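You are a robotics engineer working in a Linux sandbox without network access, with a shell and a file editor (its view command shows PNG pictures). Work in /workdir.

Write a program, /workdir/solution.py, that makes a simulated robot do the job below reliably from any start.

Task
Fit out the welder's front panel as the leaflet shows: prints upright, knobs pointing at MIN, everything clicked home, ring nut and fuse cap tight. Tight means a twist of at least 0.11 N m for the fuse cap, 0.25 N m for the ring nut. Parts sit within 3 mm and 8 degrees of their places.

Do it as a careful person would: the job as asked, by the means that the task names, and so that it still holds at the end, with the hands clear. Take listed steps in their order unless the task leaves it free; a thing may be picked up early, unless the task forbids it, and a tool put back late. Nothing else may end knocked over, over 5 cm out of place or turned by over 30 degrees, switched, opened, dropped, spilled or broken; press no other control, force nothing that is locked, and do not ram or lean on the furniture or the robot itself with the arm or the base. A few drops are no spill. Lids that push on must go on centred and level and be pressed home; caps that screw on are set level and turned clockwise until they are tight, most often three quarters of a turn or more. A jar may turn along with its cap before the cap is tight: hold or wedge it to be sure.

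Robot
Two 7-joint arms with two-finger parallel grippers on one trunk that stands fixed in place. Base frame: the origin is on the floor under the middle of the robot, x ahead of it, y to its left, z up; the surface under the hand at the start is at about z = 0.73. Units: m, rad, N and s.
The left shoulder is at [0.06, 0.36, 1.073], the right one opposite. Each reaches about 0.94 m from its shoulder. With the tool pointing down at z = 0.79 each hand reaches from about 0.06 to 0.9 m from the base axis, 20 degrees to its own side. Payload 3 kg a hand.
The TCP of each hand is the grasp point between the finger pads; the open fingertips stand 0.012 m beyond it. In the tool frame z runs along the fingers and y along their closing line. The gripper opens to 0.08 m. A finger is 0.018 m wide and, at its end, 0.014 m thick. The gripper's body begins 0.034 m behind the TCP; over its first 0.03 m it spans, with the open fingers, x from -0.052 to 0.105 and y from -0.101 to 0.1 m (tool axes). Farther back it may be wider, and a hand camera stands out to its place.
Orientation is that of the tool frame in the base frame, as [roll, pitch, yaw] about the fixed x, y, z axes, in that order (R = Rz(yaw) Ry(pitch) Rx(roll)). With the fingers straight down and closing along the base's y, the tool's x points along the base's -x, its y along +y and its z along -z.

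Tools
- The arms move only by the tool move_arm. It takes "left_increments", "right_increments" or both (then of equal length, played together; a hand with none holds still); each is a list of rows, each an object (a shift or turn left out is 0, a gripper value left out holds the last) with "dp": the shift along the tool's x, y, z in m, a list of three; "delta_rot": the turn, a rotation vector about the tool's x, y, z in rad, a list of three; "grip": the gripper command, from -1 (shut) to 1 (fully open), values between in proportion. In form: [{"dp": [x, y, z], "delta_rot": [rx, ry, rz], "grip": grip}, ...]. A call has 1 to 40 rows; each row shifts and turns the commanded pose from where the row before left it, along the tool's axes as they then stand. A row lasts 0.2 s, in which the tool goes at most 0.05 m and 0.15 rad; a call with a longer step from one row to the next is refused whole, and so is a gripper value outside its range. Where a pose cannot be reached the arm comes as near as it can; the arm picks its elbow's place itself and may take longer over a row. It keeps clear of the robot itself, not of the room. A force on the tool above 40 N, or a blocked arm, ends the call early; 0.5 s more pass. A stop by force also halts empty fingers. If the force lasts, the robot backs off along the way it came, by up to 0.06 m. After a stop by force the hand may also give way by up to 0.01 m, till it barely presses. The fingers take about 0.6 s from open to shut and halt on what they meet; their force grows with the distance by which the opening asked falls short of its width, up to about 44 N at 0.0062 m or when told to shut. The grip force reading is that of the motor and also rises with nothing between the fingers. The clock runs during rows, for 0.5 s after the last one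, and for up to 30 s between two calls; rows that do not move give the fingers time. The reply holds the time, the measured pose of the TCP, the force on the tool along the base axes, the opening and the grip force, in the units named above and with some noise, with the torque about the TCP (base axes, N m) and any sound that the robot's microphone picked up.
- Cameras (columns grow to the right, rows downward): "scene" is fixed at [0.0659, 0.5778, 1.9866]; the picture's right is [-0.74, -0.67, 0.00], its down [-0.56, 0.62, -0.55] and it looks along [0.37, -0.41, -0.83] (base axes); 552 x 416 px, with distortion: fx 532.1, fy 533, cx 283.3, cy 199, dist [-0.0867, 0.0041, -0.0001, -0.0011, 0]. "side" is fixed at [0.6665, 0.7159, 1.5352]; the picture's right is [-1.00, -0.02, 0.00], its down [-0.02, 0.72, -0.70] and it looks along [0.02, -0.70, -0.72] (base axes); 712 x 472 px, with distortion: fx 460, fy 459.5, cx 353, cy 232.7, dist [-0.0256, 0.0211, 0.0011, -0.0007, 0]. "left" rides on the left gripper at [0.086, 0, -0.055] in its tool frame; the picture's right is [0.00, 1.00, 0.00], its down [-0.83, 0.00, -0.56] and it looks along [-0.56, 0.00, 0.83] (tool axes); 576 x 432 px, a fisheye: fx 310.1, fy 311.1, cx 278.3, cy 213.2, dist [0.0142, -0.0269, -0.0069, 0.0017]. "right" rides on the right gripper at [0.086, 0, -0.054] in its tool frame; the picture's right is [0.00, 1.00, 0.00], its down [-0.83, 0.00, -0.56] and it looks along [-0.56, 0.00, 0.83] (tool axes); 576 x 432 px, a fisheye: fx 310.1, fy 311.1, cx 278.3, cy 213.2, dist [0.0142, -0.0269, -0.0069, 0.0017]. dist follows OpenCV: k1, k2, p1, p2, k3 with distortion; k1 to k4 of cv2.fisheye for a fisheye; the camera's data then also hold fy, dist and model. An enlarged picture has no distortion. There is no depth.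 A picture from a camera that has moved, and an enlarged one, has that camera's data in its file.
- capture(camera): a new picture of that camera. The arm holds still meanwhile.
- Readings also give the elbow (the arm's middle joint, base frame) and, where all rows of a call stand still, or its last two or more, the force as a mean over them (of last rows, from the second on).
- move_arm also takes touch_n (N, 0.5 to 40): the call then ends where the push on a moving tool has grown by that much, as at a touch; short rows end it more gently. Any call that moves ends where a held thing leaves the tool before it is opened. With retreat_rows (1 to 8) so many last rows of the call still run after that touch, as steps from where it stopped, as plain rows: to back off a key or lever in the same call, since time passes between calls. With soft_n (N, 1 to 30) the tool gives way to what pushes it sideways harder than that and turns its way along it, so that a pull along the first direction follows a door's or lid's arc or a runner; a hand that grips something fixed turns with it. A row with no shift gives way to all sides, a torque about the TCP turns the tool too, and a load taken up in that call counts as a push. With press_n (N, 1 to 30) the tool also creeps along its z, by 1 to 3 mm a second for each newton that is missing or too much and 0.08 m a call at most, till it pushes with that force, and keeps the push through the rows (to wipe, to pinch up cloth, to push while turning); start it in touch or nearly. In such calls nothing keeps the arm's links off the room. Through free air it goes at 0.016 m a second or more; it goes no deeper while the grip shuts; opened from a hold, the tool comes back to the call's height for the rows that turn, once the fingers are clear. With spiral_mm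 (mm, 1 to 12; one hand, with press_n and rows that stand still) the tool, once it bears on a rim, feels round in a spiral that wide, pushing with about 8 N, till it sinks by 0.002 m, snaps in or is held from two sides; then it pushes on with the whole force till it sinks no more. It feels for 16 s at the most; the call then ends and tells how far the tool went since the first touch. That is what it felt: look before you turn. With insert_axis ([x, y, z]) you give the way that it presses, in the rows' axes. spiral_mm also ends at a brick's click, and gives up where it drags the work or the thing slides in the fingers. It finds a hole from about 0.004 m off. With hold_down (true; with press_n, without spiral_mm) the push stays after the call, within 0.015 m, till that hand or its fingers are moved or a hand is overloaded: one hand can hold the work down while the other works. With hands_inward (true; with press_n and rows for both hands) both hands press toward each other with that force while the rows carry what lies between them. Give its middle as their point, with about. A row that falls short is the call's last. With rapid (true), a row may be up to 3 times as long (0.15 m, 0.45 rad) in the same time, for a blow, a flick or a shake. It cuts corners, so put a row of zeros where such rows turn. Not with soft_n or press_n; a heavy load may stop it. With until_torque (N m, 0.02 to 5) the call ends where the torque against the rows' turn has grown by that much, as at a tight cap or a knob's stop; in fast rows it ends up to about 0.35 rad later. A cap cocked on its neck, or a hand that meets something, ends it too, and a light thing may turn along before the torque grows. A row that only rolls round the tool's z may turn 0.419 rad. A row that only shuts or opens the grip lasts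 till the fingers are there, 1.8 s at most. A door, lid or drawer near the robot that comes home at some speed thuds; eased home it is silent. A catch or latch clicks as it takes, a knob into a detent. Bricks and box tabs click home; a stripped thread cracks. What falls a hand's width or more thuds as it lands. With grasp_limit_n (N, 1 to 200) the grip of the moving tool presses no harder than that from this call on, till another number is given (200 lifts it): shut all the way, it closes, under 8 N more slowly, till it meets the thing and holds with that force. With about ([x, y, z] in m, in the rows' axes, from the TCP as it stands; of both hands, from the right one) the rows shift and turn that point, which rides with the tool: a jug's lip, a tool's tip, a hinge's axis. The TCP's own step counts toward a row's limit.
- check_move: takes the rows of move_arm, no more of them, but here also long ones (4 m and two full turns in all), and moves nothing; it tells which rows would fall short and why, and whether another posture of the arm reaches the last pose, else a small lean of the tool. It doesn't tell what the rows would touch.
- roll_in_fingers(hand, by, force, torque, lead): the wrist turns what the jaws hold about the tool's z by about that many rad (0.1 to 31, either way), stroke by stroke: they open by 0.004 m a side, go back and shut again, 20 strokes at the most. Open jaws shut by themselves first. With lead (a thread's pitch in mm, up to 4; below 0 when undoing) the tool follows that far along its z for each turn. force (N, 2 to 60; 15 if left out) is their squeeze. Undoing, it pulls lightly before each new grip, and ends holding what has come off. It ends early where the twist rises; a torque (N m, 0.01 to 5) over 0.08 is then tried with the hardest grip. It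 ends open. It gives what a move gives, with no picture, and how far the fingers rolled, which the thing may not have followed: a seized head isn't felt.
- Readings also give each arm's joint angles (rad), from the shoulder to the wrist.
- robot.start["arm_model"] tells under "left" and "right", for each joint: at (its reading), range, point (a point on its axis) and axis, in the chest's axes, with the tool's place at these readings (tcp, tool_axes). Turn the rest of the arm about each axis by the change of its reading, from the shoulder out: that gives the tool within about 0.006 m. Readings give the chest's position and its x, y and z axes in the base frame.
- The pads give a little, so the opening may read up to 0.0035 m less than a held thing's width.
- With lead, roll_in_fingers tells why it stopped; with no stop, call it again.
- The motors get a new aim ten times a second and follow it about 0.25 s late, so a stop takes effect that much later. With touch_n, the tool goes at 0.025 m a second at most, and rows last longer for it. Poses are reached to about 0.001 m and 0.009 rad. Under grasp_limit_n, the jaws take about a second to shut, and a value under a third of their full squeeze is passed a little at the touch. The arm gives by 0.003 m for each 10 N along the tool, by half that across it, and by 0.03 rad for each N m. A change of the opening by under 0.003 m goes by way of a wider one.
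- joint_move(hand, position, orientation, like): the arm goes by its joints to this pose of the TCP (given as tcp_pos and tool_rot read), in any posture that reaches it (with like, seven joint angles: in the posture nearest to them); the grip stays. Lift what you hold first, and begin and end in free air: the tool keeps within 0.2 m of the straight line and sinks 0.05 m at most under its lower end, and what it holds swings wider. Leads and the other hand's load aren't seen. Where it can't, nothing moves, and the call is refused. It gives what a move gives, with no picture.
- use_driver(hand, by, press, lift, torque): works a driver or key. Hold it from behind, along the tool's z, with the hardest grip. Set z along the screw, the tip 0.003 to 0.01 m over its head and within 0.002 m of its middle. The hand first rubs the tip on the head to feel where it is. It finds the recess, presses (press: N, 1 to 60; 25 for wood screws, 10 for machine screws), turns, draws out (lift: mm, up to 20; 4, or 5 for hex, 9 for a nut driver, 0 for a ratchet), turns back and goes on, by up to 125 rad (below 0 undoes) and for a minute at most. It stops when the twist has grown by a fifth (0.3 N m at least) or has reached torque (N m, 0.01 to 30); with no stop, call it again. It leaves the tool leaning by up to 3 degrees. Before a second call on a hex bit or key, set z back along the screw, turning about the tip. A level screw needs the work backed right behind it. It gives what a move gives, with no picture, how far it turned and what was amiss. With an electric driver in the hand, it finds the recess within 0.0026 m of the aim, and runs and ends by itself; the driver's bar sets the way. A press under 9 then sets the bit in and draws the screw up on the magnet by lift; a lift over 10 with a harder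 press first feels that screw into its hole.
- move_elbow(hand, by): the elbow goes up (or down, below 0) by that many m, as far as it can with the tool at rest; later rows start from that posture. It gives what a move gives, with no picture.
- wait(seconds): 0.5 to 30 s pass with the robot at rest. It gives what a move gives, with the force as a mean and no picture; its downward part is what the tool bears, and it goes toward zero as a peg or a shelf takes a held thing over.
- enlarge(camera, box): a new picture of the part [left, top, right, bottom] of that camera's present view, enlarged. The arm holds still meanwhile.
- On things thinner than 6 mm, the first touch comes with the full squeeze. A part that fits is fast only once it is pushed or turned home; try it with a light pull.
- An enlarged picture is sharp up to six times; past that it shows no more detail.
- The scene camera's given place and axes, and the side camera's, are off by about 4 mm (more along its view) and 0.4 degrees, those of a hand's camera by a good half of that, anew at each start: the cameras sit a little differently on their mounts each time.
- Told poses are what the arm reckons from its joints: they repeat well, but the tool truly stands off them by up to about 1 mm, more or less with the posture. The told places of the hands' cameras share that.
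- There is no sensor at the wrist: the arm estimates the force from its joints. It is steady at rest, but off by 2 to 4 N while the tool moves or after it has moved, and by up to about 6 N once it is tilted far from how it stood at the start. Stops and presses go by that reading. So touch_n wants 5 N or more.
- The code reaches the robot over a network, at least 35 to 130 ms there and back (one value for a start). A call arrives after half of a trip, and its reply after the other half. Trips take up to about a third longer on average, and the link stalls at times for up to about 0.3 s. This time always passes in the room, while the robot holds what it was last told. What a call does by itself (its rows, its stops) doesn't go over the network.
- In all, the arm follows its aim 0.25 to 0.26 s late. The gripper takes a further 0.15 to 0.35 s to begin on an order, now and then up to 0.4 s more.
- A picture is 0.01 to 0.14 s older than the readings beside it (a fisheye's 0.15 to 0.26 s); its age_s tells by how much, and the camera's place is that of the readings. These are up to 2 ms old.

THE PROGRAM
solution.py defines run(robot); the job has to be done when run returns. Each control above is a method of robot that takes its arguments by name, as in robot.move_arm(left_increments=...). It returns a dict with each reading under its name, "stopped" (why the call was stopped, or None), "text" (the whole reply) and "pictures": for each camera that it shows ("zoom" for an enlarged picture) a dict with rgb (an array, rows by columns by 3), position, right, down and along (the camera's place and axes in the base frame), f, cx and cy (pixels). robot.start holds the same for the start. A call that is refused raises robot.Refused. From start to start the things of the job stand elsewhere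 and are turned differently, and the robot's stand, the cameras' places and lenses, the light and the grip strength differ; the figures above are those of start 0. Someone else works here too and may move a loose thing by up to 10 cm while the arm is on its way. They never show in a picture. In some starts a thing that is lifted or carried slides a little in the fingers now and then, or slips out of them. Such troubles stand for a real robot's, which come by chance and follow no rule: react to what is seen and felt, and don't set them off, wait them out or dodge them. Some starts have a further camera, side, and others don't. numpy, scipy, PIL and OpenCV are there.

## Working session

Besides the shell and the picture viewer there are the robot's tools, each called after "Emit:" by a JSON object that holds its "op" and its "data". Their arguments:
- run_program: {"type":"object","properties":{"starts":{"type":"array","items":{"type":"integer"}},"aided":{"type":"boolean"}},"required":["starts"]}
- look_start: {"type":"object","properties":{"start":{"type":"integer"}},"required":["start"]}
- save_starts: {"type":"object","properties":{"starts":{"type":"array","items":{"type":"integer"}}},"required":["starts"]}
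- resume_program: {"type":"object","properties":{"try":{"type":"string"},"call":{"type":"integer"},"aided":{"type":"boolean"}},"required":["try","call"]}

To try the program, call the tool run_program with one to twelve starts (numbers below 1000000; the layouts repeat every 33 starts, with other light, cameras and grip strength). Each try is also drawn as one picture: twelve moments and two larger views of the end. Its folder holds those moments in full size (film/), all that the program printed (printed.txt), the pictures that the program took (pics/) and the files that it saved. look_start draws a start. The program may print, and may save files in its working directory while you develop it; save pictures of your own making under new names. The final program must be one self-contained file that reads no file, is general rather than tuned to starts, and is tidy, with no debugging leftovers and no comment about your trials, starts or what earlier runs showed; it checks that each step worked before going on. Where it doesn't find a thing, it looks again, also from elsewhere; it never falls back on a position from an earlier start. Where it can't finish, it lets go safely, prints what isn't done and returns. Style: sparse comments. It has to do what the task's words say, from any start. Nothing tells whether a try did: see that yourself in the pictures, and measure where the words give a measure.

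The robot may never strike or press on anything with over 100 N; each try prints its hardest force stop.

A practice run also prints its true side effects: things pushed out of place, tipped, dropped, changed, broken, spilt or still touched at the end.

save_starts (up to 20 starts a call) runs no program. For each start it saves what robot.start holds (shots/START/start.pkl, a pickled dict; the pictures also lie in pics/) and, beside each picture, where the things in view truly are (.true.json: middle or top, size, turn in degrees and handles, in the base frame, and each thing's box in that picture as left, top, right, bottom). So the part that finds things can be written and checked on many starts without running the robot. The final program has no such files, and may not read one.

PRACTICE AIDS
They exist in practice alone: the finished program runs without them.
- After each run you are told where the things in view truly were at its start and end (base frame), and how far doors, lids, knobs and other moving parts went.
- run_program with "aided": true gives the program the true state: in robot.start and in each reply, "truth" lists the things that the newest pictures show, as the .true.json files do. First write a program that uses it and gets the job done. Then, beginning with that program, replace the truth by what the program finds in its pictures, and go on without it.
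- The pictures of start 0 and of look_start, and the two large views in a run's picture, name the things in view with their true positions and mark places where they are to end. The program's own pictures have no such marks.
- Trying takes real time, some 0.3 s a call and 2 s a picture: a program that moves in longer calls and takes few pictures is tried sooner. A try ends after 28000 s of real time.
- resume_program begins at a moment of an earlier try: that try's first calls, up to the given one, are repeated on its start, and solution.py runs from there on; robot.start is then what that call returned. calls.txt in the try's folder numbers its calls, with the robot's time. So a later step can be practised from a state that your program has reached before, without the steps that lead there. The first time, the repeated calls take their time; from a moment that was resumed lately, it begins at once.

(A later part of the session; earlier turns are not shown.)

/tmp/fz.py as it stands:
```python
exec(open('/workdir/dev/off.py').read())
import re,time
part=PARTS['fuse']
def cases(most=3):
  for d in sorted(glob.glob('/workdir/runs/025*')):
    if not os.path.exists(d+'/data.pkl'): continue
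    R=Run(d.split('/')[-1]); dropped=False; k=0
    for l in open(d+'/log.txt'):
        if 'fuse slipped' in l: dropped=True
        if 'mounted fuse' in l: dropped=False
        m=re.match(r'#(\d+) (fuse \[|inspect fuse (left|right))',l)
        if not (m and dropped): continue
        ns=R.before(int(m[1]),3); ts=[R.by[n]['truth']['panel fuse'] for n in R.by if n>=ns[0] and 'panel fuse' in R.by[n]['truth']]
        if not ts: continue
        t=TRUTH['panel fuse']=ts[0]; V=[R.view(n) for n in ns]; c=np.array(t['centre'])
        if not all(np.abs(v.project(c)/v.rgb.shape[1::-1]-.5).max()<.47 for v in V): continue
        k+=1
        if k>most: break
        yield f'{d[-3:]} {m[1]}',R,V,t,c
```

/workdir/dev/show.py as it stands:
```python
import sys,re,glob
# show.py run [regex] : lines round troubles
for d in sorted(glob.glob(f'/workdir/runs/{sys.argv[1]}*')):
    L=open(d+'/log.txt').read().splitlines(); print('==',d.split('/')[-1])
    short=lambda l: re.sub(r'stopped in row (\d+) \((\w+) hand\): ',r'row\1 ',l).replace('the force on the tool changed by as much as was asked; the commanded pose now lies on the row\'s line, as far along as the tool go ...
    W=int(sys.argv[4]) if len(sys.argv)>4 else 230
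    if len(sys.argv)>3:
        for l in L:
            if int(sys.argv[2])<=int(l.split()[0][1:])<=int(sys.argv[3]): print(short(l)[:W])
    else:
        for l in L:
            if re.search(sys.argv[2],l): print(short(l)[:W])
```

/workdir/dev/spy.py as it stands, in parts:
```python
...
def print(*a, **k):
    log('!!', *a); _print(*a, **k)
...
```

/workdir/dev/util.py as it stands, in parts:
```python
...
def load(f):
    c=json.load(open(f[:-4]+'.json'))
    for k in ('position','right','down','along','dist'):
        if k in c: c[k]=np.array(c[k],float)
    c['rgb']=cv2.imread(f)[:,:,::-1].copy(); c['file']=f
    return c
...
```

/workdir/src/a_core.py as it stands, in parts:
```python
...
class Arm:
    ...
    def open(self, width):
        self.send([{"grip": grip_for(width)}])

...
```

```bash
cd /workdir; cat src/d_parts.py; cat dev/spy.py; cat dev/fz.py dev/fz1.py
```

```text
# ---------------------------------------------------------------- the parts

NEUTRAL = np.array([0.29, 0.11])
# Tone (brightness, two hues), and its spread in brightness, in saturation and across it.
MATERIALS = {
    "glare": ((0.00, 0.30, 0.11), (0.25, 0.04, 0.04)),
    "sheen": ((-0.30, 0.295, 0.125), (0.30, 0.02, 0.02)),
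    "black": ((-0.72, 0.24, 0.09), (0.36, 0.10, 0.05)),
    "shade": ((-0.80, 0.08, 0.04), (0.42, 0.13, 0.05)),
    "white": ((0.60, 0.31, 0.09), (0.28, 0.06, 0.06)),
    "steel": ((0.10, 0.20, 0.06), (0.48, 0.11, 0.06)),
    "grey": ((0.15, 0.27, 0.14), (0.26, 0.04, 0.04)),
    "brass": ((-0.15, 0.48, -0.58), (0.40, 0.26, 0.10)),
    "red": ((-0.27, 1.17, 0.12), (0.28, 0.30, 0.08)),
    "blue": ((-0.15, -0.06, 0.67), (0.26, 0.20, 0.10)),
    "green": ((-0.20, -0.52, -0.45), (0.26, 0.22, 0.08)),
    "yellow": ((0.12, 0.52, -0.88), (0.25, 0.30, 0.08)),
    "orange": ((-0.08, 0.83, -0.48), (0.30, 0.15, 0.08)),
}
TO_MIN = yawed(225 * DEG)


def oblong(width, depth, z, x=0.0, y=0.0):
    return np.array([(x + a * width / 2, y + b * depth / 2, z) for a, b in ((1, 1), (-1, 1), (-1, -1), (1, -1))])


def stroke(x0, y0, x1, y1, width, z):
    along = np.array([x1 - x0, y1 - y0, 0.0])
    across = np.cross((0, 0, 1), along) / np.linalg.norm(along) * width / 2
    start = np.array([x0, y0, z])
    return np.array([start - across, start + along - across, start + along + across, start + across])


def solid(material, *outlines, marks=()):
    """A convex body with flat marks on it; a mark's corners run anticlockwise as seen from outside."""
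    return material, np.vstack(outlines), marks


def drum(material, diameter, bottom, top, chamfer=0.0, marks=()):
    foot = [disc(diameter - 2 * chamfer, bottom)] if chamfer else []
    return solid(material, *foot, disc(diameter, bottom + chamfer), disc(diameter, top), marks=marks)


class Shape:
    """A part as a stack of convex bodies, in mm from the middle of its foot, its print along y."""

    def __init__(self, *solids, square=False, turned=False):
        self.parts, self.square, self.turned = solids, square, turned or square
        self.dial = turned and not square
        self.materials = sorted(({s[0] for s in solids} | {m[0] for s in solids for m in s[2]}) - {"any"})
        self.colour = next(name for name in [*reversed(MATERIALS), "gleam", "glint"] if name in self.materials)
        label = {name: i + 1 for i, name in enumerate(self.materials)} | {"any": 0}
        chunks, self.solids = [], []

        def keep(points):
            first = sum(map(len, chunks))
            chunks.append(points * MM)
            return slice(first, first + len(points))

        for material, points, marks in solids:
            faces = [(label[name], keep(p), np.cross(p[1] - p[0], p[2] - p[1]), p[0] * MM) for name, p in marks]
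            self.solids.append((label[material], keep(points), points[:, 2].min() * MM, faces))
        self.points = np.vstack(chunks)
        self.bodies = [self.points[span] for _, span, _, _ in self.solids]
        self.hull = np.vstack(self.bodies)
        self.middle = np.array([0, 0, (self.hull[:, 2].min() + self.hull[:, 2].max()) / 2])
        self.radius = np.linalg.norm(self.hull - self.middle, axis=1).max()
        self.foot = self.hull[:, 2].min()

    def head(self):
        """What shows of the part when its stem is in a hole."""
        return Shape(*self.parts[1:], square=self.square, turned=self.turned) if self.parts[1:] else self

    def draw(self, labels, pixels, eye):
        """Paints the materials as seen from eye (in the part's frame)."""
        pixels = (pixels * 16).astype(np.int32)
        below = [s for s in self.solids if s[2] < eye[2]]
        for label, span, _, faces in self.solids[:len(below) - 1 if below else None:-1] + below:
            cv2.fillConvexPoly(labels, cv2.convexHull(pixels[span]), label, shift=4)
            for mark, outline, normal, point in faces:
                if normal @ (eye - point) > 0:
                    cv2.fillConvexPoly(labels, pixels[outline], mark, shift=4)


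def meter(colour):
    face = [(colour, oblong(45, 21, 24, y=2.5)), ("white", oblong(45, 4.2, 24, y=-11)),
            ("any", oblong(21.5, 9.4, 24, -5.3, 2.6)), ("any", oblong(7, 9.4, 24, 13.7, 2.6))]
    return Shape(solid("black", oblong(42, 23, 0), oblong(44.4, 25.6, 1.5), oblong(44.4, 25.6, 17)),
                 solid("black", oblong(49, 30, 17), oblong(49, 30, 22), oblong(46, 27, 23.8), marks=face),
                 square=True)


def rocker(colour):
    def sloped(points):
        return points + np.outer(points[:, 1], (0, 0, 0.173))

    signs = [("ink", stroke(0, 2, 0, 10, 1, 27.3)), ("ink", disc(6.6, 27.3, 12) - (0, 7, 0)),
             (colour, disc(4.6, 27.3, 12) - (0, 7, 0))]
    return Shape(solid("black", oblong(18.6, 25.6, 0), oblong(21, 28, 1.5), oblong(21, 28, 17)),
                 solid("black", oblong(24.6, 31.6, 17), oblong(24.6, 31.6, 22.5), oblong(22.6, 29.6, 24)),
                 solid(colour, oblong(18.8, 26, 24), sloped(oblong(18.8, 26, 27.25)),
                       marks=[(name, sloped(points)) for name, points in signs]),
                 square=True)


def lens(colour):
    return Shape(drum("shade", 12, 0, 17, 1.2), drum("steel", 16.5, 17, 23.5),
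                 solid(colour, disc(14, 23.5), disc(13.5, 27), disc(10, 30)))


def terminal(colour):
    socket = [("gloss", disc(31.4, 30))] * (colour == "black") + [("brass", disc(18, 30)), ("any", disc(10, 30))]
    return Shape(drum(colour, 22, 0, 17, 1.2), drum(colour, 31.4, 17, 30, marks=socket))


def knob(colour):
    side = np.array([(12, -1.1, 3.5), (12, 1.1, 3.5), (12, 1.1, 19), (12, -1.1, 19)])
    pointer = [("white", points @ TO_MIN.T) for points in (stroke(0, 0, 12, 0, 2.2, 19.2), side)]
    return Shape(drum("black", 28.6, 0, 3),
                 drum("black", 23.6, 3, 18.3, marks=[(colour, disc(20.6, 18.8)), *pointer]), turned=True)


def connector():
    holes = [("black", disc(d, 36, 12) + (x, y, 0))
             for x, y, d in ((0, 3.4, 8.5), (0, -8.2, 4), (-8, -4.7, 2.4), (8, -4.7, 2.4))]
    return Shape(drum("brass", 23, 0, 18, 1.2), drum("brass", 35.6, 18, 22),
                 drum("brass", 25.8, 22, 36, marks=holes), turned=True)


def fuse_cap():
    letters = [(-7.1, -2, -7.1, 2), (-7.1, 1.7, -4.4, 1.7), (-7.1, 0, -4.6, 0), (-3.4, -1.2, -3.4, 2),
               (-0.7, -1.2, -0.7, 2), (-3.1, -1.7, -1, -1.7), (0.6, 1.7, 3, 1.7), (0.5, 0.9, 3.2, -0.8),
               (0.4, -1.7, 3, -1.7), (4.5, -2, 4.5, 2), (4.5, 1.7, 7.3, 1.7), (4.5, 0, 7.1, 0), (4.5, -1.7, 7.4, -1.7)]
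    return Shape(solid("black", disc(22.4, 0), disc(22.4, 21.8), disc(20, 23),
                       marks=[("gloss", disc(20, 23)), *(("ink", stroke(*line, 0.5, 23)) for line in letters)]),
                 turned=True)


BUSH = Shape(drum("orange", 31, 0, 15, 1.2, marks=[("any", disc(24, 0)[::-1])]),
             drum("orange", 38.4, 15, 22, marks=[("any", disc(24, 22))]))
NUT = Shape(drum("black", 51.6, 0, 22, marks=[
    *((name, disc(size, 22)) for name, size in (("gloss", 51.6), ("edge", 30), ("any", 26))),
    *((name, disc(size, 0)[::-1]) for name, size in (("gloss", 51.6), ("edge", 43), ("black", 39), ("any", 28)))]))
FUSE = Shape(drum("glint", 6, 0, 6), drum("cream", 5.6, 6, 26), drum("glint", 6, 26, 32))
FUSE_IN_HOLE = Shape(drum("gap", 7.8, 20, 20.1), drum("any", 5.8, 20.1, 30.5), drum("gleam", 5.8, 30.5, 32))
FUSE_IN_HOLDER = Shape(drum("any", 5.4, 21, 26), drum("steel", 6, 26, 32))


class Part:
    def __init__(self, name, shape, hole, seat, entry, tip, clicks=False, thread=None):
        """hole: x, y on the panel; seat, entry: its foot's height over the panel when pushed in and when
        it first meets the hole; tip: how far up it the fingertips hold it (all mm).
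        thread: its lead (mm), how far it screws down (mm) and the twist to give it (N m)."""
        self.name, self.shape, self.clicks, self.thread = name, shape, clicks, thread
        self.head = FUSE_IN_HOLE if shape is FUSE else shape.head()
        self.hole, self.seat, self.entry, self.tip = np.array(hole) * MM, seat * MM, entry * MM, tip * MM
        self.pose, self.guess, self.last_seen = None, None, None
        self.mounted, self.just_moved, self.attempts, self.troubles = False, False, 0, 0

    @property
    def middle(self):
        return apply(self.pose, self.shape.middle)

    def twin_of(self, other):
        """Whether the two differ in colour only."""
        return np.array_equal(self.shape.hull, other.shape.hull)

    def target(self, panel):
        return panel @ frame([*self.hole, self.seat])

    def home(self, panel):
        return raised(self.target(panel), -self.thread[1] * MM if self.thread else 0)


def leaflet_steps():
    return [
        Part("volt meter", meter("red"), (-88, 66), -17, 0, 18.2, clicks=True),
        Part("amp meter", meter("blue"), (-18, 66), -17, 0, 18.2, clicks=True),
        Part("gas rocker", rocker("grey"), (48, 66), -17, 0, 18.2, clicks=True),
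        Part("power rocker", rocker("red"), (100, 66), -17, 0, 18.2, clicks=True),
        Part("ready lens", lens("green"), (48, 16), -17, 0, 18.2, clicks=True),
        Part("overheat lens", lens("yellow"), (100, 16), -17, 0, 18.2, clicks=True),
        Part("insulating bush", BUSH, (32, -60), -5, 10, 16),
        Part("torch connector", connector(), (32, -60), -1, 17, 24),
        Part("ring nut", NUT, (32, -60), 8.3, 24, 8, thread=(2, 5.3, 0.35)),
        Part("fuse", FUSE, (104, -56), -13, 8, 23.5),
        Part("fuse cap", fuse_cap(), (104, -56), 4.5, 19, 10, thread=(1, 3, 0.16)),
        Part("plus terminal", terminal("red"), (-48, -66), -17, 0, 19, clicks=True),
        Part("minus terminal", terminal("black"), (-100, -66), -17, 0, 19, clicks=True),
        Part("voltage knob", knob("red"), (-88, 4), 2, 14, 6, clicks=True),
        Part("speed knob", knob("blue"), (-18, 4), 2, 14, 6, clicks=True),
    ]


# ---------------------------------------------------------------- fitting shapes to pictures

def material_density(tones, material):
    if material == "gloss":
        return 0.85 * material_density(tones, "black") + 0.15 * material_density(tones, "glare")
    if material == "unlike panel":
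        return material_density(tones, "gloss") + 0.5 * material_density(tones, "sheen")
    tone, spread = MATERIALS[material]
    hue = np.array(tone[1:]) - NEUTRAL
    x, y = hue / (np.linalg.norm(hue) + 1e-9)
    axes = np.float32([[1, 0, 0], [0, x, -y], [0, y, x]]) / np.float32(spread)
    distance = np.square((tones - np.float32(tone)) @ axes).sum(-1)
    return np.exp(-distance / 2) / np.float32(15.75 * np.prod(spread))


def surround_density(tones, surround):
    """How common each pixel's tone is round about, in full light or in shadow."""
    step, low, size = np.array([0.12, 0.04, 0.04]), np.array([-2.2, -1.2, -1.8]), (32, 80, 80)
    bins = np.clip(((tones - low) / step).astype(int), 0, np.array(size) - 1)
    index = np.ravel_multi_index(tuple(np.moveaxis(bins, -1, 0)), size)
    counts = np.bincount(index[surround], minlength=np.prod(size)).reshape(size).astype(np.float32)
    counts[:-2] += 0.25 * counts[2:]
    counts[:-4] += 0.10 * counts[4:]
    density = ndimage.gaussian_filter(counts, 0.9, truncate=3) / (counts.sum() + 1) / np.prod(step)
    return density.ravel()[index].astype(np.float32)


def glints(tones, cell):
    """Small spots that are bluer or brighter than what is round them, as bare metal is."""
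    shine = cv2.GaussianBlur(tones[..., 2] / 0.025 + tones[..., 0] / 0.25, (0, 0), 0.7 * MM / cell)
    return cv2.morphologyEx(shine, cv2.MORPH_TOPHAT, disc_kernel(11 * MM, cell)) - 1


def edge_field(image, blur, floor):
    """The edges' directions as the cosine and sine of twice their angle, whatever their contrast."""
    dy, dx = np.gradient(cv2.GaussianBlur(image, (0, 0), blur), axis=(0, 1))
    xx, yy, xy = (np.atleast_3d(product).sum(2) for product in (dx * dx, dy * dy, dx * dy))
    return np.dstack([xx - yy, 2 * xy]) / (cv2.GaussianBlur(xx + yy, (0, 0), 3 * blur) + floor ** 2)[..., None]


class Patch:
    """What one view shows round a place, laid on a plane through it, as evidence for each material."""

    def __init__(self, view, plane, reach, cell, bench=None):
        self.cell, self.half, self.local = cell, round(reach / cell), inverse(plane)
        self.eye, self.camera = view.position, apply(self.local, view.position)
        offsets = (np.indices((2 * self.half + 1,) * 2)[::-1] - self.half) * cell
        points = apply(plane, np.dstack([*offsets, 0 * offsets[0]]))
        shrink = cell * view.focal[0] / np.linalg.norm(self.camera)
        tones = cv2.GaussianBlur(view.tones, (0, 0), 0.4 * shrink) if shrink > 1.5 else view.tones
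        self.tones, self.seen = view.resample(tones, points)
        self.new = 2 * view.resample(view.changes, points)[0] - 1 if view.earlier else 0
        self.surround = surround_density(self.tones, self.seen & (np.hypot(*offsets) > 0.8 * reach))
        if bench is not None:
            rays = self.eye - points
            share = ((plane[:3, 3] - points) * rays).sum(-1) / np.square(rays).sum(-1)
            self.seen &= bench.in_sight(points + rays * share[..., None], self.eye)
        self.maps, self.stacked, self.stack = {}, None, None
        self.on_panel = bench is not None and bench.height(plane[:3, 3], bench.jig)

    def edges(self):
        field = edge_field(self.tones, max(0.4 * MM / self.cell, 0.7), 0.02 * self.cell / MM)
        seen = cv2.erode(np.uint8(self.seen), np.ones((7, 7), np.uint8))
        return np.float32(field * seen[..., None] * 0.3 * self.cell / MM)

    def outline(self, shape, labels):
        """The drawn shape's edges and the box round them, where colours alone do not tell it from the ground."""
        x, y, width, height = cv2.boundingRect(labels[3:-3, 3:-3])
        if not (width and (self.on_panel or shape is FUSE)):
            return None, None
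        box = slice(y, y + height + 6), slice(x, x + width + 6)
        return edge_field(np.float32(labels[box]), 0.7, 0.05), box

    def evidence(self, material):
        if material not in self.maps:
            if material == "ink":
                level = self.tones[..., 0]
                value = np.clip((level - cv2.GaussianBlur(level, (0, 0), 1.2 * MM / self.cell)) * 40, -2, 6)
            elif material == "edge":
                level = cv2.GaussianBlur(self.tones[..., 0], (0, 0), 0.5 * MM / self.cell)
                value = np.clip(np.hypot(*np.gradient(level)) * 30 * MM / self.cell - 1.5, -2, 5)
            elif material == "cream":
                value = 2 * likeness(self.tones, (0, 0.33, 0), 0.25) - 1.7 + self.new
            elif material == "glint":
                value = np.clip(glints(self.tones, self.cell) - 0.5, -0.5, 2) + self.new
            elif material in ("gap", "gleam"):
                # A hole is darker than the board round it, and bright metal is bluer.
                board = self.tones[self.seen & (likeness(self.tones, BOARD, 0.1) > 0.5)]
                level, _, blue = np.moveaxis(self.tones - (np.median(board, 0) if len(board) else BOARD), -1, 0)
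                value = np.clip(-level / 0.07 - 2.5 if material == "gap" else
                                np.minimum(blue / 0.022 - 2.5, level / 0.1 + 4), -2, 2)
            else:
                look = "unlike panel" if self.on_panel and material in ("black", "gloss") else material
                ratio = (material_density(self.tones, look) + 0.05) / (self.surround + 0.1)
                value = np.clip(np.log(ratio), -2, 2)
            self.maps[material] = (value * self.seen * (self.cell / MM) ** 2 / 2).astype(np.float32)
        return self.maps[material]

    def render(self, shape, pose):
        points = apply(self.local @ pose, shape.points)
        stretch = self.camera[2] / np.maximum(self.camera[2] - points[:, 2:], 0.01)
        pixels = (self.camera[:2] + (points[:, :2] - self.camera[:2]) * stretch) / self.cell + self.half
        labels = np.zeros(self.seen.shape, np.uint8)
        shape.draw(labels, pixels, (self.eye - pose[:3, 3]) @ pose[:3, :3])
        return labels

    def score(self, shape, pose):
        """The area (mm2) that agrees with the shape, less the area that disagrees."""
        if shape is not self.stacked:
            maps = [self.evidence(name) for name in shape.materials]
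            self.stacked, self.stack = shape, np.concatenate([0 * maps[0], *maps]).ravel()
        labels = self.render(shape, pose)
        inside, (outline, box) = np.flatnonzero(labels), self.outline(shape, labels)
        score = self.stack[labels.ravel()[inside] * np.intp(labels.size) + inside].sum()
        return float(score + (np.vdot(outline, self.edges[box]) if box else 0))

    def area(self, shape, pose):
        return np.count_nonzero(self.render(shape, pose) * self.seen) * (self.cell / MM) ** 2

    def bare(self, shape, pose):
        """The share of the shape's outline in which the mat or a board shows."""
        tones = self.tones[(self.render(shape, pose) > 0) & self.seen]
        ground = np.maximum(likeness(tones, MAT, 0.09), likeness(tones, BOARD, 0.05) * (tones[:, 0] > 0))
        return np.count_nonzero(ground > 0.5) / max(len(tones), 100 * (MM / self.cell) ** 2)

    def scores_around(self, shape, pose, span):
        """The score for every shift along the plane by up to span cells."""
        labels = self.render(shape, pose)[span:-span, span:-span]
        scores = np.zeros((2 * span + 1,) * 2, np.float32)
        for label, name in enumerate(shape.materials, 1):
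            mask = np.uint8(labels == label)
            x, y, width, height = cv2.boundingRect(mask)
            if width and name != "ink":
                window = self.evidence(name)[y:y + height + 2 * span, x:x + width + 2 * span]
                scores += cv2.matchTemplate(window, np.float32(mask[y:y + height, x:x + width]), cv2.TM_CCORR)
        outline, box = self.outline(shape, labels)
        if box:
            window = self.edges[tuple(slice(side.start, side.stop + 2 * span) for side in box)]
            scores += cv2.matchTemplate(window, outline, cv2.TM_CCORR)
        return scores

    def ink_score(self, shape, pose):
        """The score and the area of the shape's print, which may be shifted a little."""
        span = round(1.4 * MM / self.cell)
        mask = np.uint8(self.render(shape, pose) == shape.materials.index("ink") + 1)[span:-span, span:-span]
        x, y, width, height = cv2.boundingRect(mask)
        if not width:
            return 0, 0
        window = self.evidence("ink")[y:y + height + 2 * span, x:x + width + 2 * span]
        scores = cv2.matchTemplate(window, np.float32(mask[y:y + height, x:x + width]), cv2.TM_CCORR)
        return scores.max(), np.count_nonzero(mask * self.seen[span:-span, span:-span]) * (self.cell / MM) ** 2

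    def colour_score(self, shape, pose):
        """The score and the area of the shape's most telling material alone."""
        mask = self.render(shape, pose) == shape.materials.index(shape.colour) + 1
        return self.evidence(shape.colour)[mask].sum(), np.count_nonzero(mask & self.seen) * (self.cell / MM) ** 2


def total_score(patches, shape, pose):
    return sum(patch.score(shape, pose) for patch in patches) / len(patches)


def agreement(patches, shape, pose):
    """From -1 to 1: how well the pictures bear the pose out."""
    area = sum(patch.area(shape, pose) for patch in patches) / len(patches)
    return total_score(patches, shape, pose) / max(area, 20)


def nudged(shape, pose, change):
    """The pose shifted by change[:3] and turned by change[3:] about the shape's middle."""
    middle = apply(pose, shape.middle)
    rotation = turn(change[3:]) @ pose[:3, :3]
    return frame(middle + change[:3] - rotation @ shape.middle, rotation)


def refine(patches, shape, pose, freedoms, steps, penalty=lambda pose: 0.0):
    """Climbs to the best pose along the freedoms (rows of shift and turn), with ever smaller steps."""
    freedoms = np.array(freedoms, float) * ([1] * 3 + [1.5 / shape.radius] * 3)

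    def cost(x):
        trial = nudged(shape, pose, x @ freedoms)
        return penalty(trial) - total_score(patches, shape, trial)

    for step in steps:
        simplex = np.vstack([np.zeros(len(freedoms)), np.eye(len(freedoms)) * step])
        options = {"initial_simplex": simplex - simplex.mean(0), "xatol": step / 12, "fatol": 1e9, "maxfev": 220}
        result = minimize(cost, simplex[0], method="Nelder-Mead", options=options)
        if result.fun < cost(simplex[0]):
            pose = nudged(shape, pose, result.x @ freedoms)
    return pose


def freedoms_of(shape, pose, upright):
    spin = [np.r_[0, 0, 0, pose[:3, 2]]] if shape.turned else []
    if upright:
        return [*np.eye(6)[:2], *spin]
    return [*np.eye(6)[:3], np.r_[0, 0, 0, pose[:3, 0]], np.r_[0, 0, 0, pose[:3, 1]], *spin]


def best_spin(patches, shape, pose):
    if not shape.turned:
        return pose
    spins = (0, math.pi) if shape.square else np.arange(0, 360, 6) * DEG
    poses = [pose @ frame(rotation=yawed(angle)) for angle in spins]
    if "ink" in shape.materials and shape.dial:
        return max(poses, key=lambda spun: sum(patch.ink_score(shape, spun)[0] for patch in patches))
    return max(poses, key=lambda spun: total_score(patches, shape, spun))


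def attitudes(shape, lying):
    """Rotations in which the shape may rest, for a first search."""
    if not lying:
        return [yawed(a * DEG) for a in range(0, 360, 15 if shape.square else 360)]
    spins = (0, 90, 180, 270) if shape.square else (0,)
    tilts = (20, 82) if shape.square else (25, 55, 80, 105, 130, 155)
    leaning = [yawed(a * DEG) @ turn([t * DEG, 0, 0]) @ yawed(s * DEG)
               for a in range(0, 360, 24) for t in tilts for s in spins]
    return leaning + [r @ DOWN for r in attitudes(shape, False)]


def resting(shape, rotation, xy, floor):
    lowest = (shape.hull @ rotation[2]).min()
    return frame(np.r_[xy - (rotation @ shape.middle)[:2], floor - lowest], rotation)


def search(patches, shape, xy, floor, lying, span=10 * MM):
    """Resting poses near xy, the likeliest first. The patches lie on one level plane."""
    cell = patches[0].cell
    cells, found = round(span / cell), []
    for rotation in attitudes(shape, lying):
        pose = resting(shape, rotation, xy, floor)
        _, score, _, place = cv2.minMaxLoc(sum(p.scores_around(shape, pose, cells) for p in patches))
        found.append((score, shifted(pose, np.r_[(np.array(place) - cells) * cell, 0])))
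    return [pose for _, pose in sorted(found, key=lambda f: -f[0])]


# ---- development only
import time as _time, pickle as _pickle
DEBUG = {}
TRUTH = {}
_LOG = []
_T0 = _time.time()
_SPY = []
_print = print
np.set_printoptions(precision=4, suppress=True, linewidth=200)
def _fmt(a):
    if isinstance(a, np.ndarray): return '[' + ' '.join(f'{x:.1f}' if np.abs(a).max() > 1.3 or a.size > 3 or np.abs(a).max() < .3 and 0 else f'{x:.4g}' for x in np.round(a.ravel(), 4)) + ']'
    if isinstance(a, (list, tuple)): return '[' + ', '.join(map(_fmt, a)) + ']'
    if isinstance(a, float): return f'{a:.4g}'
    return str(a)
def log(*a):
    _LOG.append(f'#{_SPY[0].n if _SPY else 0} ' + ' '.join(map(_fmt, a)))
    try: open('log.txt', 'a').write(_LOG[-1] + '\n') if _SPY else None
    except Exception: pass
def print(*a, **k):
    log('!!', *a); _print(*a, **k)
def _truth(part):
    return TRUTH.get('panel fuse' if part.name == 'fuse' else part.name)
def describe(g):
    t = _truth(g.part); s = f'{g.agreement * 100:.0f}/{g.colour * 100:.0f}/w{g.worth:.0f}'
    tl = tilt_of(g.pose) / DEG
    m = apply(g.pose, g.part.shape.middle)
    if t is None: return s + f'@{m[0]:.3f},{m[1]:.3f}' + (f',T{tl:.0f}' if tl > .5 else '')
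    e = (m - t['centre']) * 1000
    s += f' e{e[0]:.1f},{e[1]:.1f}' + (f',z{e[2]:.1f}' if abs(e[2]) > 1 else '') if np.linalg.norm(e) < 20 else f' FAR@{m[0]:.3f},{m[1]:.3f}'
    if tl > .5 or t['tilt']: s += f" T{tl:.0f}/{t['tilt']}"
    elif g.shape.turned: s += f" y{wrap(lean_and_yaw(g.pose[:3, :3])[1] - t['yaw'] * DEG) / DEG:.1f}"
    return s
def truth_in_hand(part, pose):
    t = _truth(part)
    if t is None: return ''
    return (np.array(t['centre']) - apply(pose, part.shape.middle)) * 1000, 'tilt', t['tilt'], 'yaw', t['yaw']
class Spy:
    def __init__(s, robot):
        s.r, s.n, s.start, s.Refused, s.pics = robot, 0, robot.start, robot.Refused, []
        s.elbow = s.j4 = 0; s.joints = []; _SPY.append(s); s.take(robot.start); s.last = robot.start
    def take(s, r):
        for t in r.get('truth') or []: TRUTH[t['name']] = t
    def __getattr__(s, name):
        f = getattr(s.r, name)
        def call(**k):
            r = f(**k); s.n += 1
            if name in ('capture', 'enlarge'):
                s.take(r); h = k['camera']
                if h in HANDS:
                    a = s.job.arms[h]
                    s.pics.append(dict(n=s.n, hand=h, kind=name, pose=a.pose, opening=a.opening, correction=a.correction.copy(), tones=list(a.mat_tones)[-40:], truth={t['name']: t for t in r.get('truth') or []}))
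            elif name != 'check_move':
                s.last = r
                if 'right_elbow' in r:
                    s.joints.append((s.n, r['left_joint angles'], r['right_joint angles'], r['right_elbow'], [r[h + k] for h in HANDS for k in ('_tcp_pos', '_tool_rot')])); s.elbow = min(s.elbow, r['right_elbow'][1]); s.j4 = max(s.j4, r['right_joint angles'][3], r['left_joint angles'][3])
                if name in ('joint_move', 'move_elbow'): log('  .', name, k['hand'], np.round(r[k['hand'] + '_joint angles'], 2).tolist())
                if r.get('heard') and 'spiral_mm' not in k or r['stopped'] and 'spiral_mm' not in k and name == 'move_arm': log('  .', name, r.get('heard'), r['stopped'], [np.round(r[h + '_tcp_pos'], 3).tolist() for h in HANDS if h + '_increments' in k])
            return r
        return call
    def finish(s):
        job = s.job
        try:
            _pickle.dump(dict(pics=s.pics, joints=s.joints, panel=job.panel, panels=job.panels, bench={k: (v.astype(np.float16) if k == 'floor' and 0 else v) for k, v in vars(job.bench).items()}), open('data.pkl', 'wb'))
        except Exception as e: _print('dump', e)
        _print(f"elbow {s.elbow:.3f} wall {job.bench.right if job.bench else 0:.3f} j4 {s.j4:.2f} calls {s.n} clock {s.last['clock']:.0f} real {_time.time() - _T0:.0f}")
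exec(open('/workdir/dev/off.py').read())
import re,ast
def cases(pat='032'):
    for d in sorted(glob.glob(f'/workdir/runs/{pat}_*')):
        R=Run(d.split('/')[-1]); L=open(d+'/log.txt').read().splitlines(); ref=None
        for i,l in enumerate(L):
            m=re.match(r'#(\d+) REF \[(.*)\]',l)
            if m: ref=(int(m[1]),np.array(m[2].split(),float))
            m=re.match(r'#(\d+) AGAIN (\{.*)',l)
            if m:
                t=ast.literal_eval(m[2]); ins=next((x for x in L[i:] if ' inspect fuse ' in x),None)
                k=re.match(r'#(\d+) inspect fuse \w+ (\d)',ins)
                yield R,d[-3:]+'#'+m[1],ref[1],R.before(ref[0],3),R.before(int(m[1]),3),R.before(int(k[1]),int(k[2])),t
exec(open('/workdir/dev/fz.py').read())
import time
for i,(R,name,xy,a,b,c,t) in enumerate(cases()):
    if i%2!=int(sys.argv[1]): continue
    V=[R.view(j) for j in b]
    for v,k in zip(V,a): v.earlier=R.view(k)
    part=leaflet_steps()[9]; TRUTH['panel fuse']=t; t0=time.time()
    G=loose_fuse(part,V,xy,0.15,R.B)
    G.sort(key=lambda g:-g.worth)
    print(name,f"d{np.abs(np.array(t['centre'][:2])-xy).max()*1000:.0f} z{t['centre'][2]} T{t['tilt']}",' | '.join(describe(g) for g in G),f'{time.time()-t0:.0f}s',flush=True)
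```

```bash
cd /workdir; python3 - <<'E'
import pickle,glob
f=sorted(glob.glob('shots/*/start.pkl'))[0]; s=pickle.load(open(f,'rb'))
for h in ('left','right'): print(h, s['arm_model'][h]['range'])
E
for s in 302 325; do python3 dev/show.py 032_start$s 'last look|has moved|inspect fuse|plan fuse|AGAIN|no way' | cut -c1-260; done; cat src/c_bench.py | sed -n 1,140p
```

```text
left [[-2.86234, 2.86234], [-1.72788, 1.72788], [-2.86234, 2.86234], [0.10472, 3.03687], [-2.86234, 2.86234], [-0.57596, 3.12414], [-3.64774, 2.07694]]
right [[-2.86234, 2.86234], [-1.72788, 1.72788], [-2.86234, 2.86234], [0.10472, 3.03687], [-2.86234, 2.86234], [-0.57596, 3.12414], [-3.64774, 2.07694]]
== 032_start302
#81 inspect fuse right 3 [fuse:60/44/w271 e0.4,-0.4]
#92 plan fuse right final 0.1 pitch 0 at [0.0 0.0 35.5] w 6 open 18 rel 18 goal [0.6044 -0.274 0.7576] tilt 0
#94 last look 73/59/w233 e0.4,-0.4 bare 0.06 there 0.74 alone [0.0342 0.084 0]
#118 AGAIN {'name': 'panel fuse', 'centre': [0.587, -0.333, 0.739], 'size': [0.006, 0.006, 0.032], 'yaw': -56.0, 'tilt': 67, 'foot_top_z': [0.729, 0.748]}
#124 inspect fuse right 3 [fuse:126/126/w11385 e0.6,0.3 T68/67, fuse:123/123/w9823 e0.6,-0.1 T112/67, fuse:118/118/w7198 e0.7,0.0 T68/67]
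#133 plan fuse right stage 35.7 pitch 80 at [-1.0 9.8 17.7] w 8 open 15 rel 20 goal [0.426 -0.0309 0.7328] tilt 68
#135 last look 99/34/w742 e0.6,0.3 T68/67 bare 0.64 there 1.16 alone [0.0166 -1.206 0]
#159 AGAIN {'name': 'panel fuse', 'centre': [0.418, -0.041, 0.733], 'size': [0.006, 0.006, 0.032], 'yaw': 79.0, 'tilt': 90, 'foot_top_z': [0.729, 0.738]}
#165 inspect fuse right 3 [fuse:146/146/w17417 e-0.1,0.1 T91/90, fuse:144/144/w15520 e0.1,0.1 T90/90, fuse:66/66/w44 e-1.8,0.4 T99/90]
#176 plan fuse left stage 34.0 pitch 91 at [-0.0 10.0 15.9] w 7 open 19 rel 19 goal [0.4089 -0.0417 0.7335] tilt 91
#178 last look 46/54/w202 e-0.1,0.1 T91/90 bare 0.46 there 1.45 alone [0.4254 0.9093 0]
#202 AGAIN {'name': 'panel fuse', 'centre': [0.412, -0.025, 0.733], 'size': [0.006, 0.006, 0.032], 'yaw': -9.0, 'tilt': 90, 'foot_top_z': [0.729, 0.738]}
#210 inspect fuse right 3 [fuse:103/103/w6541 e0.0,0.0 T90/90, fuse:103/103/w6351 e0.0,-0.1 T89/90, fuse:102/102/w6227 e0.0,0.2 T91/90]
#221 plan fuse left final 1.3 pitch 40 at [12.2 0.0 30.4] w 6 open 18 rel 18 goal [0.6033 -0.273 0.7641] tilt 0
#223 last look 15/44/w15 e0.0,0.0 T90/90 bare 0.52 there 1.45 alone [-1.5 1.5 0.0]
#223 !! the fuse has moved
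#231 inspect fuse right 3 [fuse:116/116/w9075 e0.1,0.4 T90/90, fuse:116/116/w8960 e0.1,0.4 T90/90, fuse:116/116/w8918 e0.1,0.3 T90/90]
#242 plan fuse left final 1.3 pitch 40 at [12.2 0.0 30.4] w 6 open 18 rel 18 goal [0.6033 -0.273 0.7641] tilt 0
#244 last look 15/45/w16 e0.1,0.4 T90/90 bare 0.51 there 1.42 alone [-1.6 0.9 0.0]
#244 !! the fuse has moved
#252 inspect fuse cap right 3 [fuse cap:86/86/w2114 e-0.1,-0.2 y0.6, fuse cap:81/81/w878 e0.3,-0.8 T178/0, fuse cap:71/71/w235 e1.6,-0.4 T81/0]
#253 plan fuse cap right final 0.2 pitch 0 at [0.0 0.0 22.0] w 22 open 34 rel 34 goal [0.6044 -0.274 0.7751] tilt 0
#255 last look 82/82/w663 e-0.1,-0.2 y0.6 bare 0.01 there 0.96 alone [0.7836 -0.2057 0]
#468 inspect fuse cap right 3 [fuse cap:80/80/w671 FAR@0.575,0.007 T97/0, fuse cap:76/76/w648 FAR@0.575,0.006 T71/0, voltage knob:85/33/w611 e0.0,-0.3 T100/99]
#471 plan fuse cap right stage 15.8 pitch 85 at [0.0 8.0 4.0] w 22 open 34 rel 34 goal [0.4103 -0.14 0.7412] tilt 90
#473 last look 88/88/w505 FAR@0.575,0.007 T97/0 bare 0.00 there 0.92 alone [-0.645 -0.8612 0]
#496 inspect fuse cap right 3 [voltage knob:94/33/w787 e0.4,-0.7,z1.4 T179/180, speed knob:94/33/w787 FAR@0.489,-0.049 T179/0, voltage knob:94/33/w782 e0.4,-0.7,z1.3 T179/180]
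#499 plan fuse cap left stage 15.1 pitch 104 at [-0.2 3.9 10.5] w 22 open 34 rel 34 goal [0.4096 -0.1391 0.7462] tilt 104
#501 last look 68/68/w270 FAR@0.490,-0.048 T104/0 bare 0.13 there 0.91 alone [-0.6 4.1 0.0]
#501 !! the fuse cap has moved
#509 inspect fuse cap right 3 [voltage knob:94/33/w789 e0.5,-0.5,z1.4 T179/180, speed knob:94/33/w789 FAR@0.490,-0.048 T179/0, voltage knob:94/33/w789 e0.5,-0.4,z1.4 T179/180]
#512 plan fuse cap right final 0.3 pitch 0 at [0.0 0.0 22.0] w 22 open 34 rel 34 goal [0.6044 -0.274 0.7751] tilt 0
#514 last look 94/94/w996 FAR@0.490,-0.049 y140.0 bare 0.00 there 0.95 alone [-0.1257 -0.6304 0]
#527 inspect fuse cap right 3 [voltage knob:95/33/w812 e0.7,-0.2,z1.3 T179/180, speed knob:95/33/w812 FAR@0.490,-0.049 T179/0, voltage knob:95/33/w812 e0.7,-0.2,z1.3 T179/180]
#530 plan fuse cap right final 0.3 pitch 0 at [0.0 0.0 22.0] w 22 open 34 rel 34 goal [0.6044 -0.274 0.7751] tilt 0
#532 last look 94/94/w988 FAR@0.490,-0.049 y147.9 bare 0.00 there 0.95 alone [0.5103 -0.7686 0]
#546 inspect fuse cap right 3 [voltage knob:95/33/w804 e0.4,-0.7,z1.4 T178/180, speed knob:95/33/w804 FAR@0.490,-0.051 T178/0, voltage knob:95/33/w802 e0.4,-0.6,z1.4 T179/180]
#549 plan fuse cap right final 0.4 pitch 0 at [0.0 0.0 22.0] w 22 open 34 rel 34 goal [0.6044 -0.274 0.7751] tilt 0
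#551 last look 94/94/w995 FAR@0.491,-0.051 y136.7 bare 0.00 there 0.94 alone [0.2891 -0.8242 0]
== 032_start325
#85 inspect fuse right 2 [fuse:72/56/w486 e-0.3,0.0]
#96 plan fuse right final 0.1 pitch 0 at [0.0 0.0 35.5] w 6 open 18 rel 18 goal [0.654 -0.1241 0.7574] tilt 0
#99 last look 71/57/w214 e-0.3,0.0 bare 0.10 there 0.80 alone [0.167 -0.5125 0]
#121 AGAIN {'name': 'panel fuse', 'centre': [0.658, -0.202, 0.733], 'size': [0.006, 0.006, 0.032], 'yaw': -6.0, 'tilt': 90, 'foot_top_z': [0.73, 0.737]}
#129 inspect fuse right 3 [fuse:141/141/w15735 e-0.8,-0.1 T90/90, fuse:140/140/w15466 e-0.8,-0.1 T90/90, fuse:140/140/w15061 e-0.8,-0.2 T90/90]
#139 plan fuse right stage 37.6 pitch 90 at [-1.1 9.9 21.0] w 8 open 15 rel 20 goal [0.425 -0.0706 0.733] tilt 90
#141 last look -55/-19/w0 FAR@0.657,-0.202 T90/90 bare 1.00 there -0.47 alone [-3.7 4.1 0.0]
#141 !! the fuse has moved
#149 inspect fuse right 3 []
#165 inspect fuse right 3 [fuse:137/137/w14608 e-0.5,-0.7 T90/90, fuse:137/137/w14268 e-0.5,-0.7 T90/90, fuse:135/135/w13301 e-0.6,-0.8 T90/90]
#174 plan fuse right stage 35.5 pitch 90 at [-0.2 10.0 16.0] w 9 open 16 rel 21 goal [0.4437 -0.065 0.7331] tilt 90
#177 last look 127/64/w1789 e-0.5,-0.7 T90/90 bare 0.62 there 1.60 alone [0.4183 0.732 0]
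#201 AGAIN {'name': 'panel fuse', 'centre': [0.571, -0.127, 0.733], 'size': [0.006, 0.006, 0.032], 'yaw': -11.0, 'tilt': 90, 'foot_top_z': [0.729, 0.737]}
#210 inspect fuse right 3 [fuse:128/128/w12050 e-1.0,-0.0 T90/90, fuse:128/128/w11846 e-0.9,-0.0 T91/90, fuse:127/127/w11562 e-1.0,-0.1 T90/90]
#218 !! there is no way to take the fuse
#230 inspect fuse cap right 3 [fuse cap:94/94/w2682 e-0.4,-0.2 y-0.1, fuse cap:82/82/w535 e-0.4,-0.2 T178/0, fuse cap:82/82/w530 e-0.5,-0.2 T178/0]
#231 plan fuse cap right final 0.2 pitch 0 at [0.0 0.0 22.0] w 22 open 34 rel 34 goal [0.654 -0.1241 0.7749] tilt 0
#234 last look 92/92/w918 e-0.4,-0.2 y-0.1 bare 0.00 there 0.98 alone [0.442 0.1056 0]
#278 inspect fuse cap left 3 [fuse cap:99/99/w3218 e-1.3,0.1 y-0.8, fuse cap:95/95/w1666 e-1.7,0.3 T179/0, fuse cap:95/95/w1657 e-1.7,0.3 T178/0]
#279 plan fuse cap left final 0.3 pitch 0 at [0.0 0.0 22.0] w 22 open 34 rel 34 goal [0.6526 -0.1234 0.7749] tilt 0
#281 last look 97/97/w1091 e-1.3,0.1 y-0.8 bare 0.02 there 1.07 alone [-1.059 -0.3119 0]
#313 inspect fuse cap left 3 [ring nut:48/48/w350 FAR@0.632,-0.121 T95/0, gas rocker:55/35/w212 FAR@0.632,-0.123 T155/0, gas rocker:55/35/w212 FAR@0.632,-0.123 T155/0]
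#376 inspect fuse cap right 3 [fuse cap:120/120/w4173 e-1.1,0.3 T86/88, fuse cap:107/107/w638 e0.2,0.2 T96/88, fuse cap:92/92/w135 e-0.8,-0.2 T14/88]
#379 plan fuse cap left stage 7.0 pitch 65 at [-4.0 6.9 20.0] w 22 open 34 rel 29 goal [0.444 -0.08 0.7319] tilt 10
#381 last look 101/101/w1086 e-1.1,0.3 T86/88 bare 0.00 there 1.45 alone [-1.4 1.1 0.0]
#397 inspect fuse cap left 3 [fuse cap:103/103/w3637 e-1.5,0.2 y1.3, fuse cap:95/95/w1246 e-1.9,0.5 T179/0, fuse cap:95/95/w1241 e-1.9,0.4 T178/0]
#398 plan fuse cap left final 0.2 pitch 0 at [0.0 0.0 22.0] w 22 open 34 rel 34 goal [0.6526 -0.1234 0.7749] tilt 0
#400 last look 98/98/w1113 e-1.5,0.2 y1.3 bare 0.01 there 1.08 alone [-0.3061 0.5551 0]


# ---------------------------------------------------------------- the panel and the bench

PANEL_Z, BOARD_Z = TABLE_Z + 0.041, TABLE_Z + 0.024
# The panel's prints in its own frame (x right, y up, mm): middle of the ink, width, height.
PRINTS = np.array([
    (-87.86, 90.12, 38, 9), (-17.83, 90.11, 33, 9), (47.92, 89.82, 25, 9), (99.37, 90.21, 39, 8),
    (-87.47, 36.03, 49, 8), (-18.48, 36.14, 56, 7), (48, 16, 22, 22), (100, 16, 22, 22),
    (46.58, -1.87, 37, 8), (99.26, -1.71, 26, 9), (104.15, -77.92, 30, 9), (32.03, -95.68, 39, 8),
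    (-48, -92, 13, 13), (-100, -92, 13, 4), (-107.23, -18.73, 15, 7), (-37.29, -18.76, 15, 7),
    (-69.69, -18.75, 16, 6), (0.47, -18.76, 16, 6)])
BENCH = Grid((0.2, 1.2), (-0.9, 0.8), 2 * MM)


def disc_kernel(diameter, cell=BENCH.cell):
    size = int(round(diameter / cell)) | 1
    return cv2.getStructuringElement(cv2.MORPH_ELLIPSE, (size, size))


def opened(mask, diameter):
    return cv2.morphologyEx(mask.astype(np.uint8), cv2.MORPH_OPEN, disc_kernel(diameter)) > 0


def grown(mask, margin):
    return cv2.dilate(mask.astype(np.uint8), disc_kernel(2 * margin)) > 0


def ink(view, points, cell):
    """Bright thin strokes as they lie on a plane."""
    grey, seen = view.resample(view.rgb.max(2).astype(np.float32), points)
    size = int(6 * MM / cell) | 1
    return cv2.morphologyEx(grey, cv2.MORPH_TOPHAT, np.ones((size, size), np.uint8)), seen


def print_pattern(points):
    """Where the panel has ink, at points in its frame."""
    pattern = np.zeros(points.shape[:-1], np.float32)
    for x, y, width, height in PRINTS * MM:
        dx, dy = np.abs(points[..., 0] - x), np.abs(points[..., 1] - y)
        ring = width == height > 20 * MM
        pattern[np.abs(np.hypot(dx, dy) - 9 * MM) < 2 * MM if ring else (dx < width / 2) & (dy < height / 2)] = 1
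    return pattern


def blend(views, grid, z, measure):
    """The mean of measure(view, points) over the views, the steeper ones counting more."""
    points = grid.points(z)
    total, weights = np.zeros(grid.shape), np.full(grid.shape, 1e-9)
    for view in views:
        values, seen = measure(view, points)
        rays = view.position - points
        weight = seen * (rays[..., 2] / np.linalg.norm(rays, axis=-1)) ** 6
        total += weight * values
        weights += weight
    return (total / weights).astype(np.float32)


def like(tone, spread):
    def measure(view, points):
        tones, seen = view.resample(view.tones, points)
        return likeness(tones, tone, spread), seen
    return measure


def find_panel(views):
    """The panel's pose from its pattern of prints, or None."""
    face = cv2.blur(blend(views, BENCH, PANEL_Z, like(PANEL_FACE, 0.2)), (9, 9))
    strokes = blend(views, BENCH, PANEL_Z, lambda view, points: ink(view, points, BENCH.cell))
    strokes = cv2.GaussianBlur(np.sqrt(strokes) * np.minimum(face * 4, 1), (0, 0), 1)
    window = Grid((-0.17, 0.17), (-0.17, 0.17), BENCH.cell)
    best = (0.3, None)
    for yaw in np.arange(-180, 180, 2) * DEG:
        local = window.points(0) @ yawed(yaw)
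        inside = (np.abs(local[..., 0]) < 0.13) & (np.abs(local[..., 1]) < 0.103)
        pattern = cv2.GaussianBlur(print_pattern(local), (0, 0), 1)
        pattern = (pattern - pattern[inside].mean()) * inside
        scores = cv2.matchTemplate(strokes, pattern, cv2.TM_CCORR) / np.abs(pattern).sum()
        _, score, _, (column, row) = cv2.minMaxLoc(scores)
        if score > best[0]:
            best = score, frame(BENCH.at((row, column), PANEL_Z) - [*window.origin, 0], yawed(yaw))
    return best[1]


def print_sightings(view, panel):
    """The prints that a view shows clearly: their points on the panel, and their pixels."""
    grid = Grid((-0.15, 0.15), (-0.12, 0.12), 0.5 * MM)
    local = grid.points(0)
    strokes, seen = ink(view, apply(panel, local), grid.cell)
    strokes *= seen
    pattern = print_pattern(local)[24:-24, 24:-24]
    scores = cv2.matchTemplate(np.sqrt(strokes), pattern - pattern.mean(), cv2.TM_CCORR)
    shift = np.array(cv2.minMaxLoc(scores)[3][::-1]) - 24
    points, pixels = [], []
    for x, y, width, height in PRINTS * MM:
        middle = grid.cells((x, y)) + shift
        for _ in range(2):
            low, high = (np.round(middle + side * (np.array([width, height]) / 2 + 2 * MM) / grid.cell).astype(int)
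                         for side in (-1, 1))
            window = slice(max(low[0], 0), high[0] + 1), slice(max(low[1], 0), high[1] + 1)
            bright = np.percentile(strokes[window], 95)
            if not seen[window].all() or bright < 15:
                break
            middle = ndimage.center_of_mass(np.clip(strokes[window] / bright - 0.3, 0, 0.5)) + np.maximum(low, 0)
        else:
            if np.linalg.norm(middle - shift - grid.cells((x, y))) * grid.cell < 3 * MM:
                points.append((x, y, 0))
                pixels.append(view.project(apply(panel, grid.at(middle, 0))))
    return np.array(points), np.array(pixels)


def calibrate(views, panel):
    """Fits the hand cameras' mounts and the panel's pose to the prints.

    Returns the panel's pose and its pose as each arm reckons places; None if the prints are not clear."""
    hands = {view.arm.name: view.arm for view in views}
    for _ in range(2):
        sightings = [(view, *print_sightings(view, panel)) for view in views]
        sightings = [s for s in sightings if len(s[1]) >= 6]
        if {s[0].arm.name for s in sightings} != set(HANDS):
            return None, None

        def panels(x):
            common = frame(panel[:3, 3] + x[:3], yawed(x[3]) @ panel[:3, :3])
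            return common, {"left": shifted(common, x[4:7]), "right": shifted(common, -x[4:7])}

        def misfit(x):
            common, own = panels(x)
            mounts, wobbles = dict(zip(HANDS, x[7:19].reshape(2, 6))), x[19:].reshape(-1, 6)
            errors = [[(common[2, 3] - PANEL_Z) / (0.5 * MM)], x[4:7] / (0.4 * MM),
                      x[7:19] / np.tile([3 * MM] * 3 + [0.004] * 3, 2),
                      (wobbles / ([0.3 * MM] * 3 + [0.001] * 3)).ravel()]
            for (view, points, pixels), wobble in zip(sightings, wobbles):
                view.place(mounts[view.arm.name] + wobble)
                off = (view.project(apply(own[view.arm.name], points)) - pixels).ravel() / 0.25
                errors.append(off / (1 + off ** 2 / 4) ** 0.25)
            return np.concatenate(errors)

        start = np.zeros(19 + 6 * len(sightings))
        start[7:19] = np.concatenate([hands[name].correction for name in HANDS])
```

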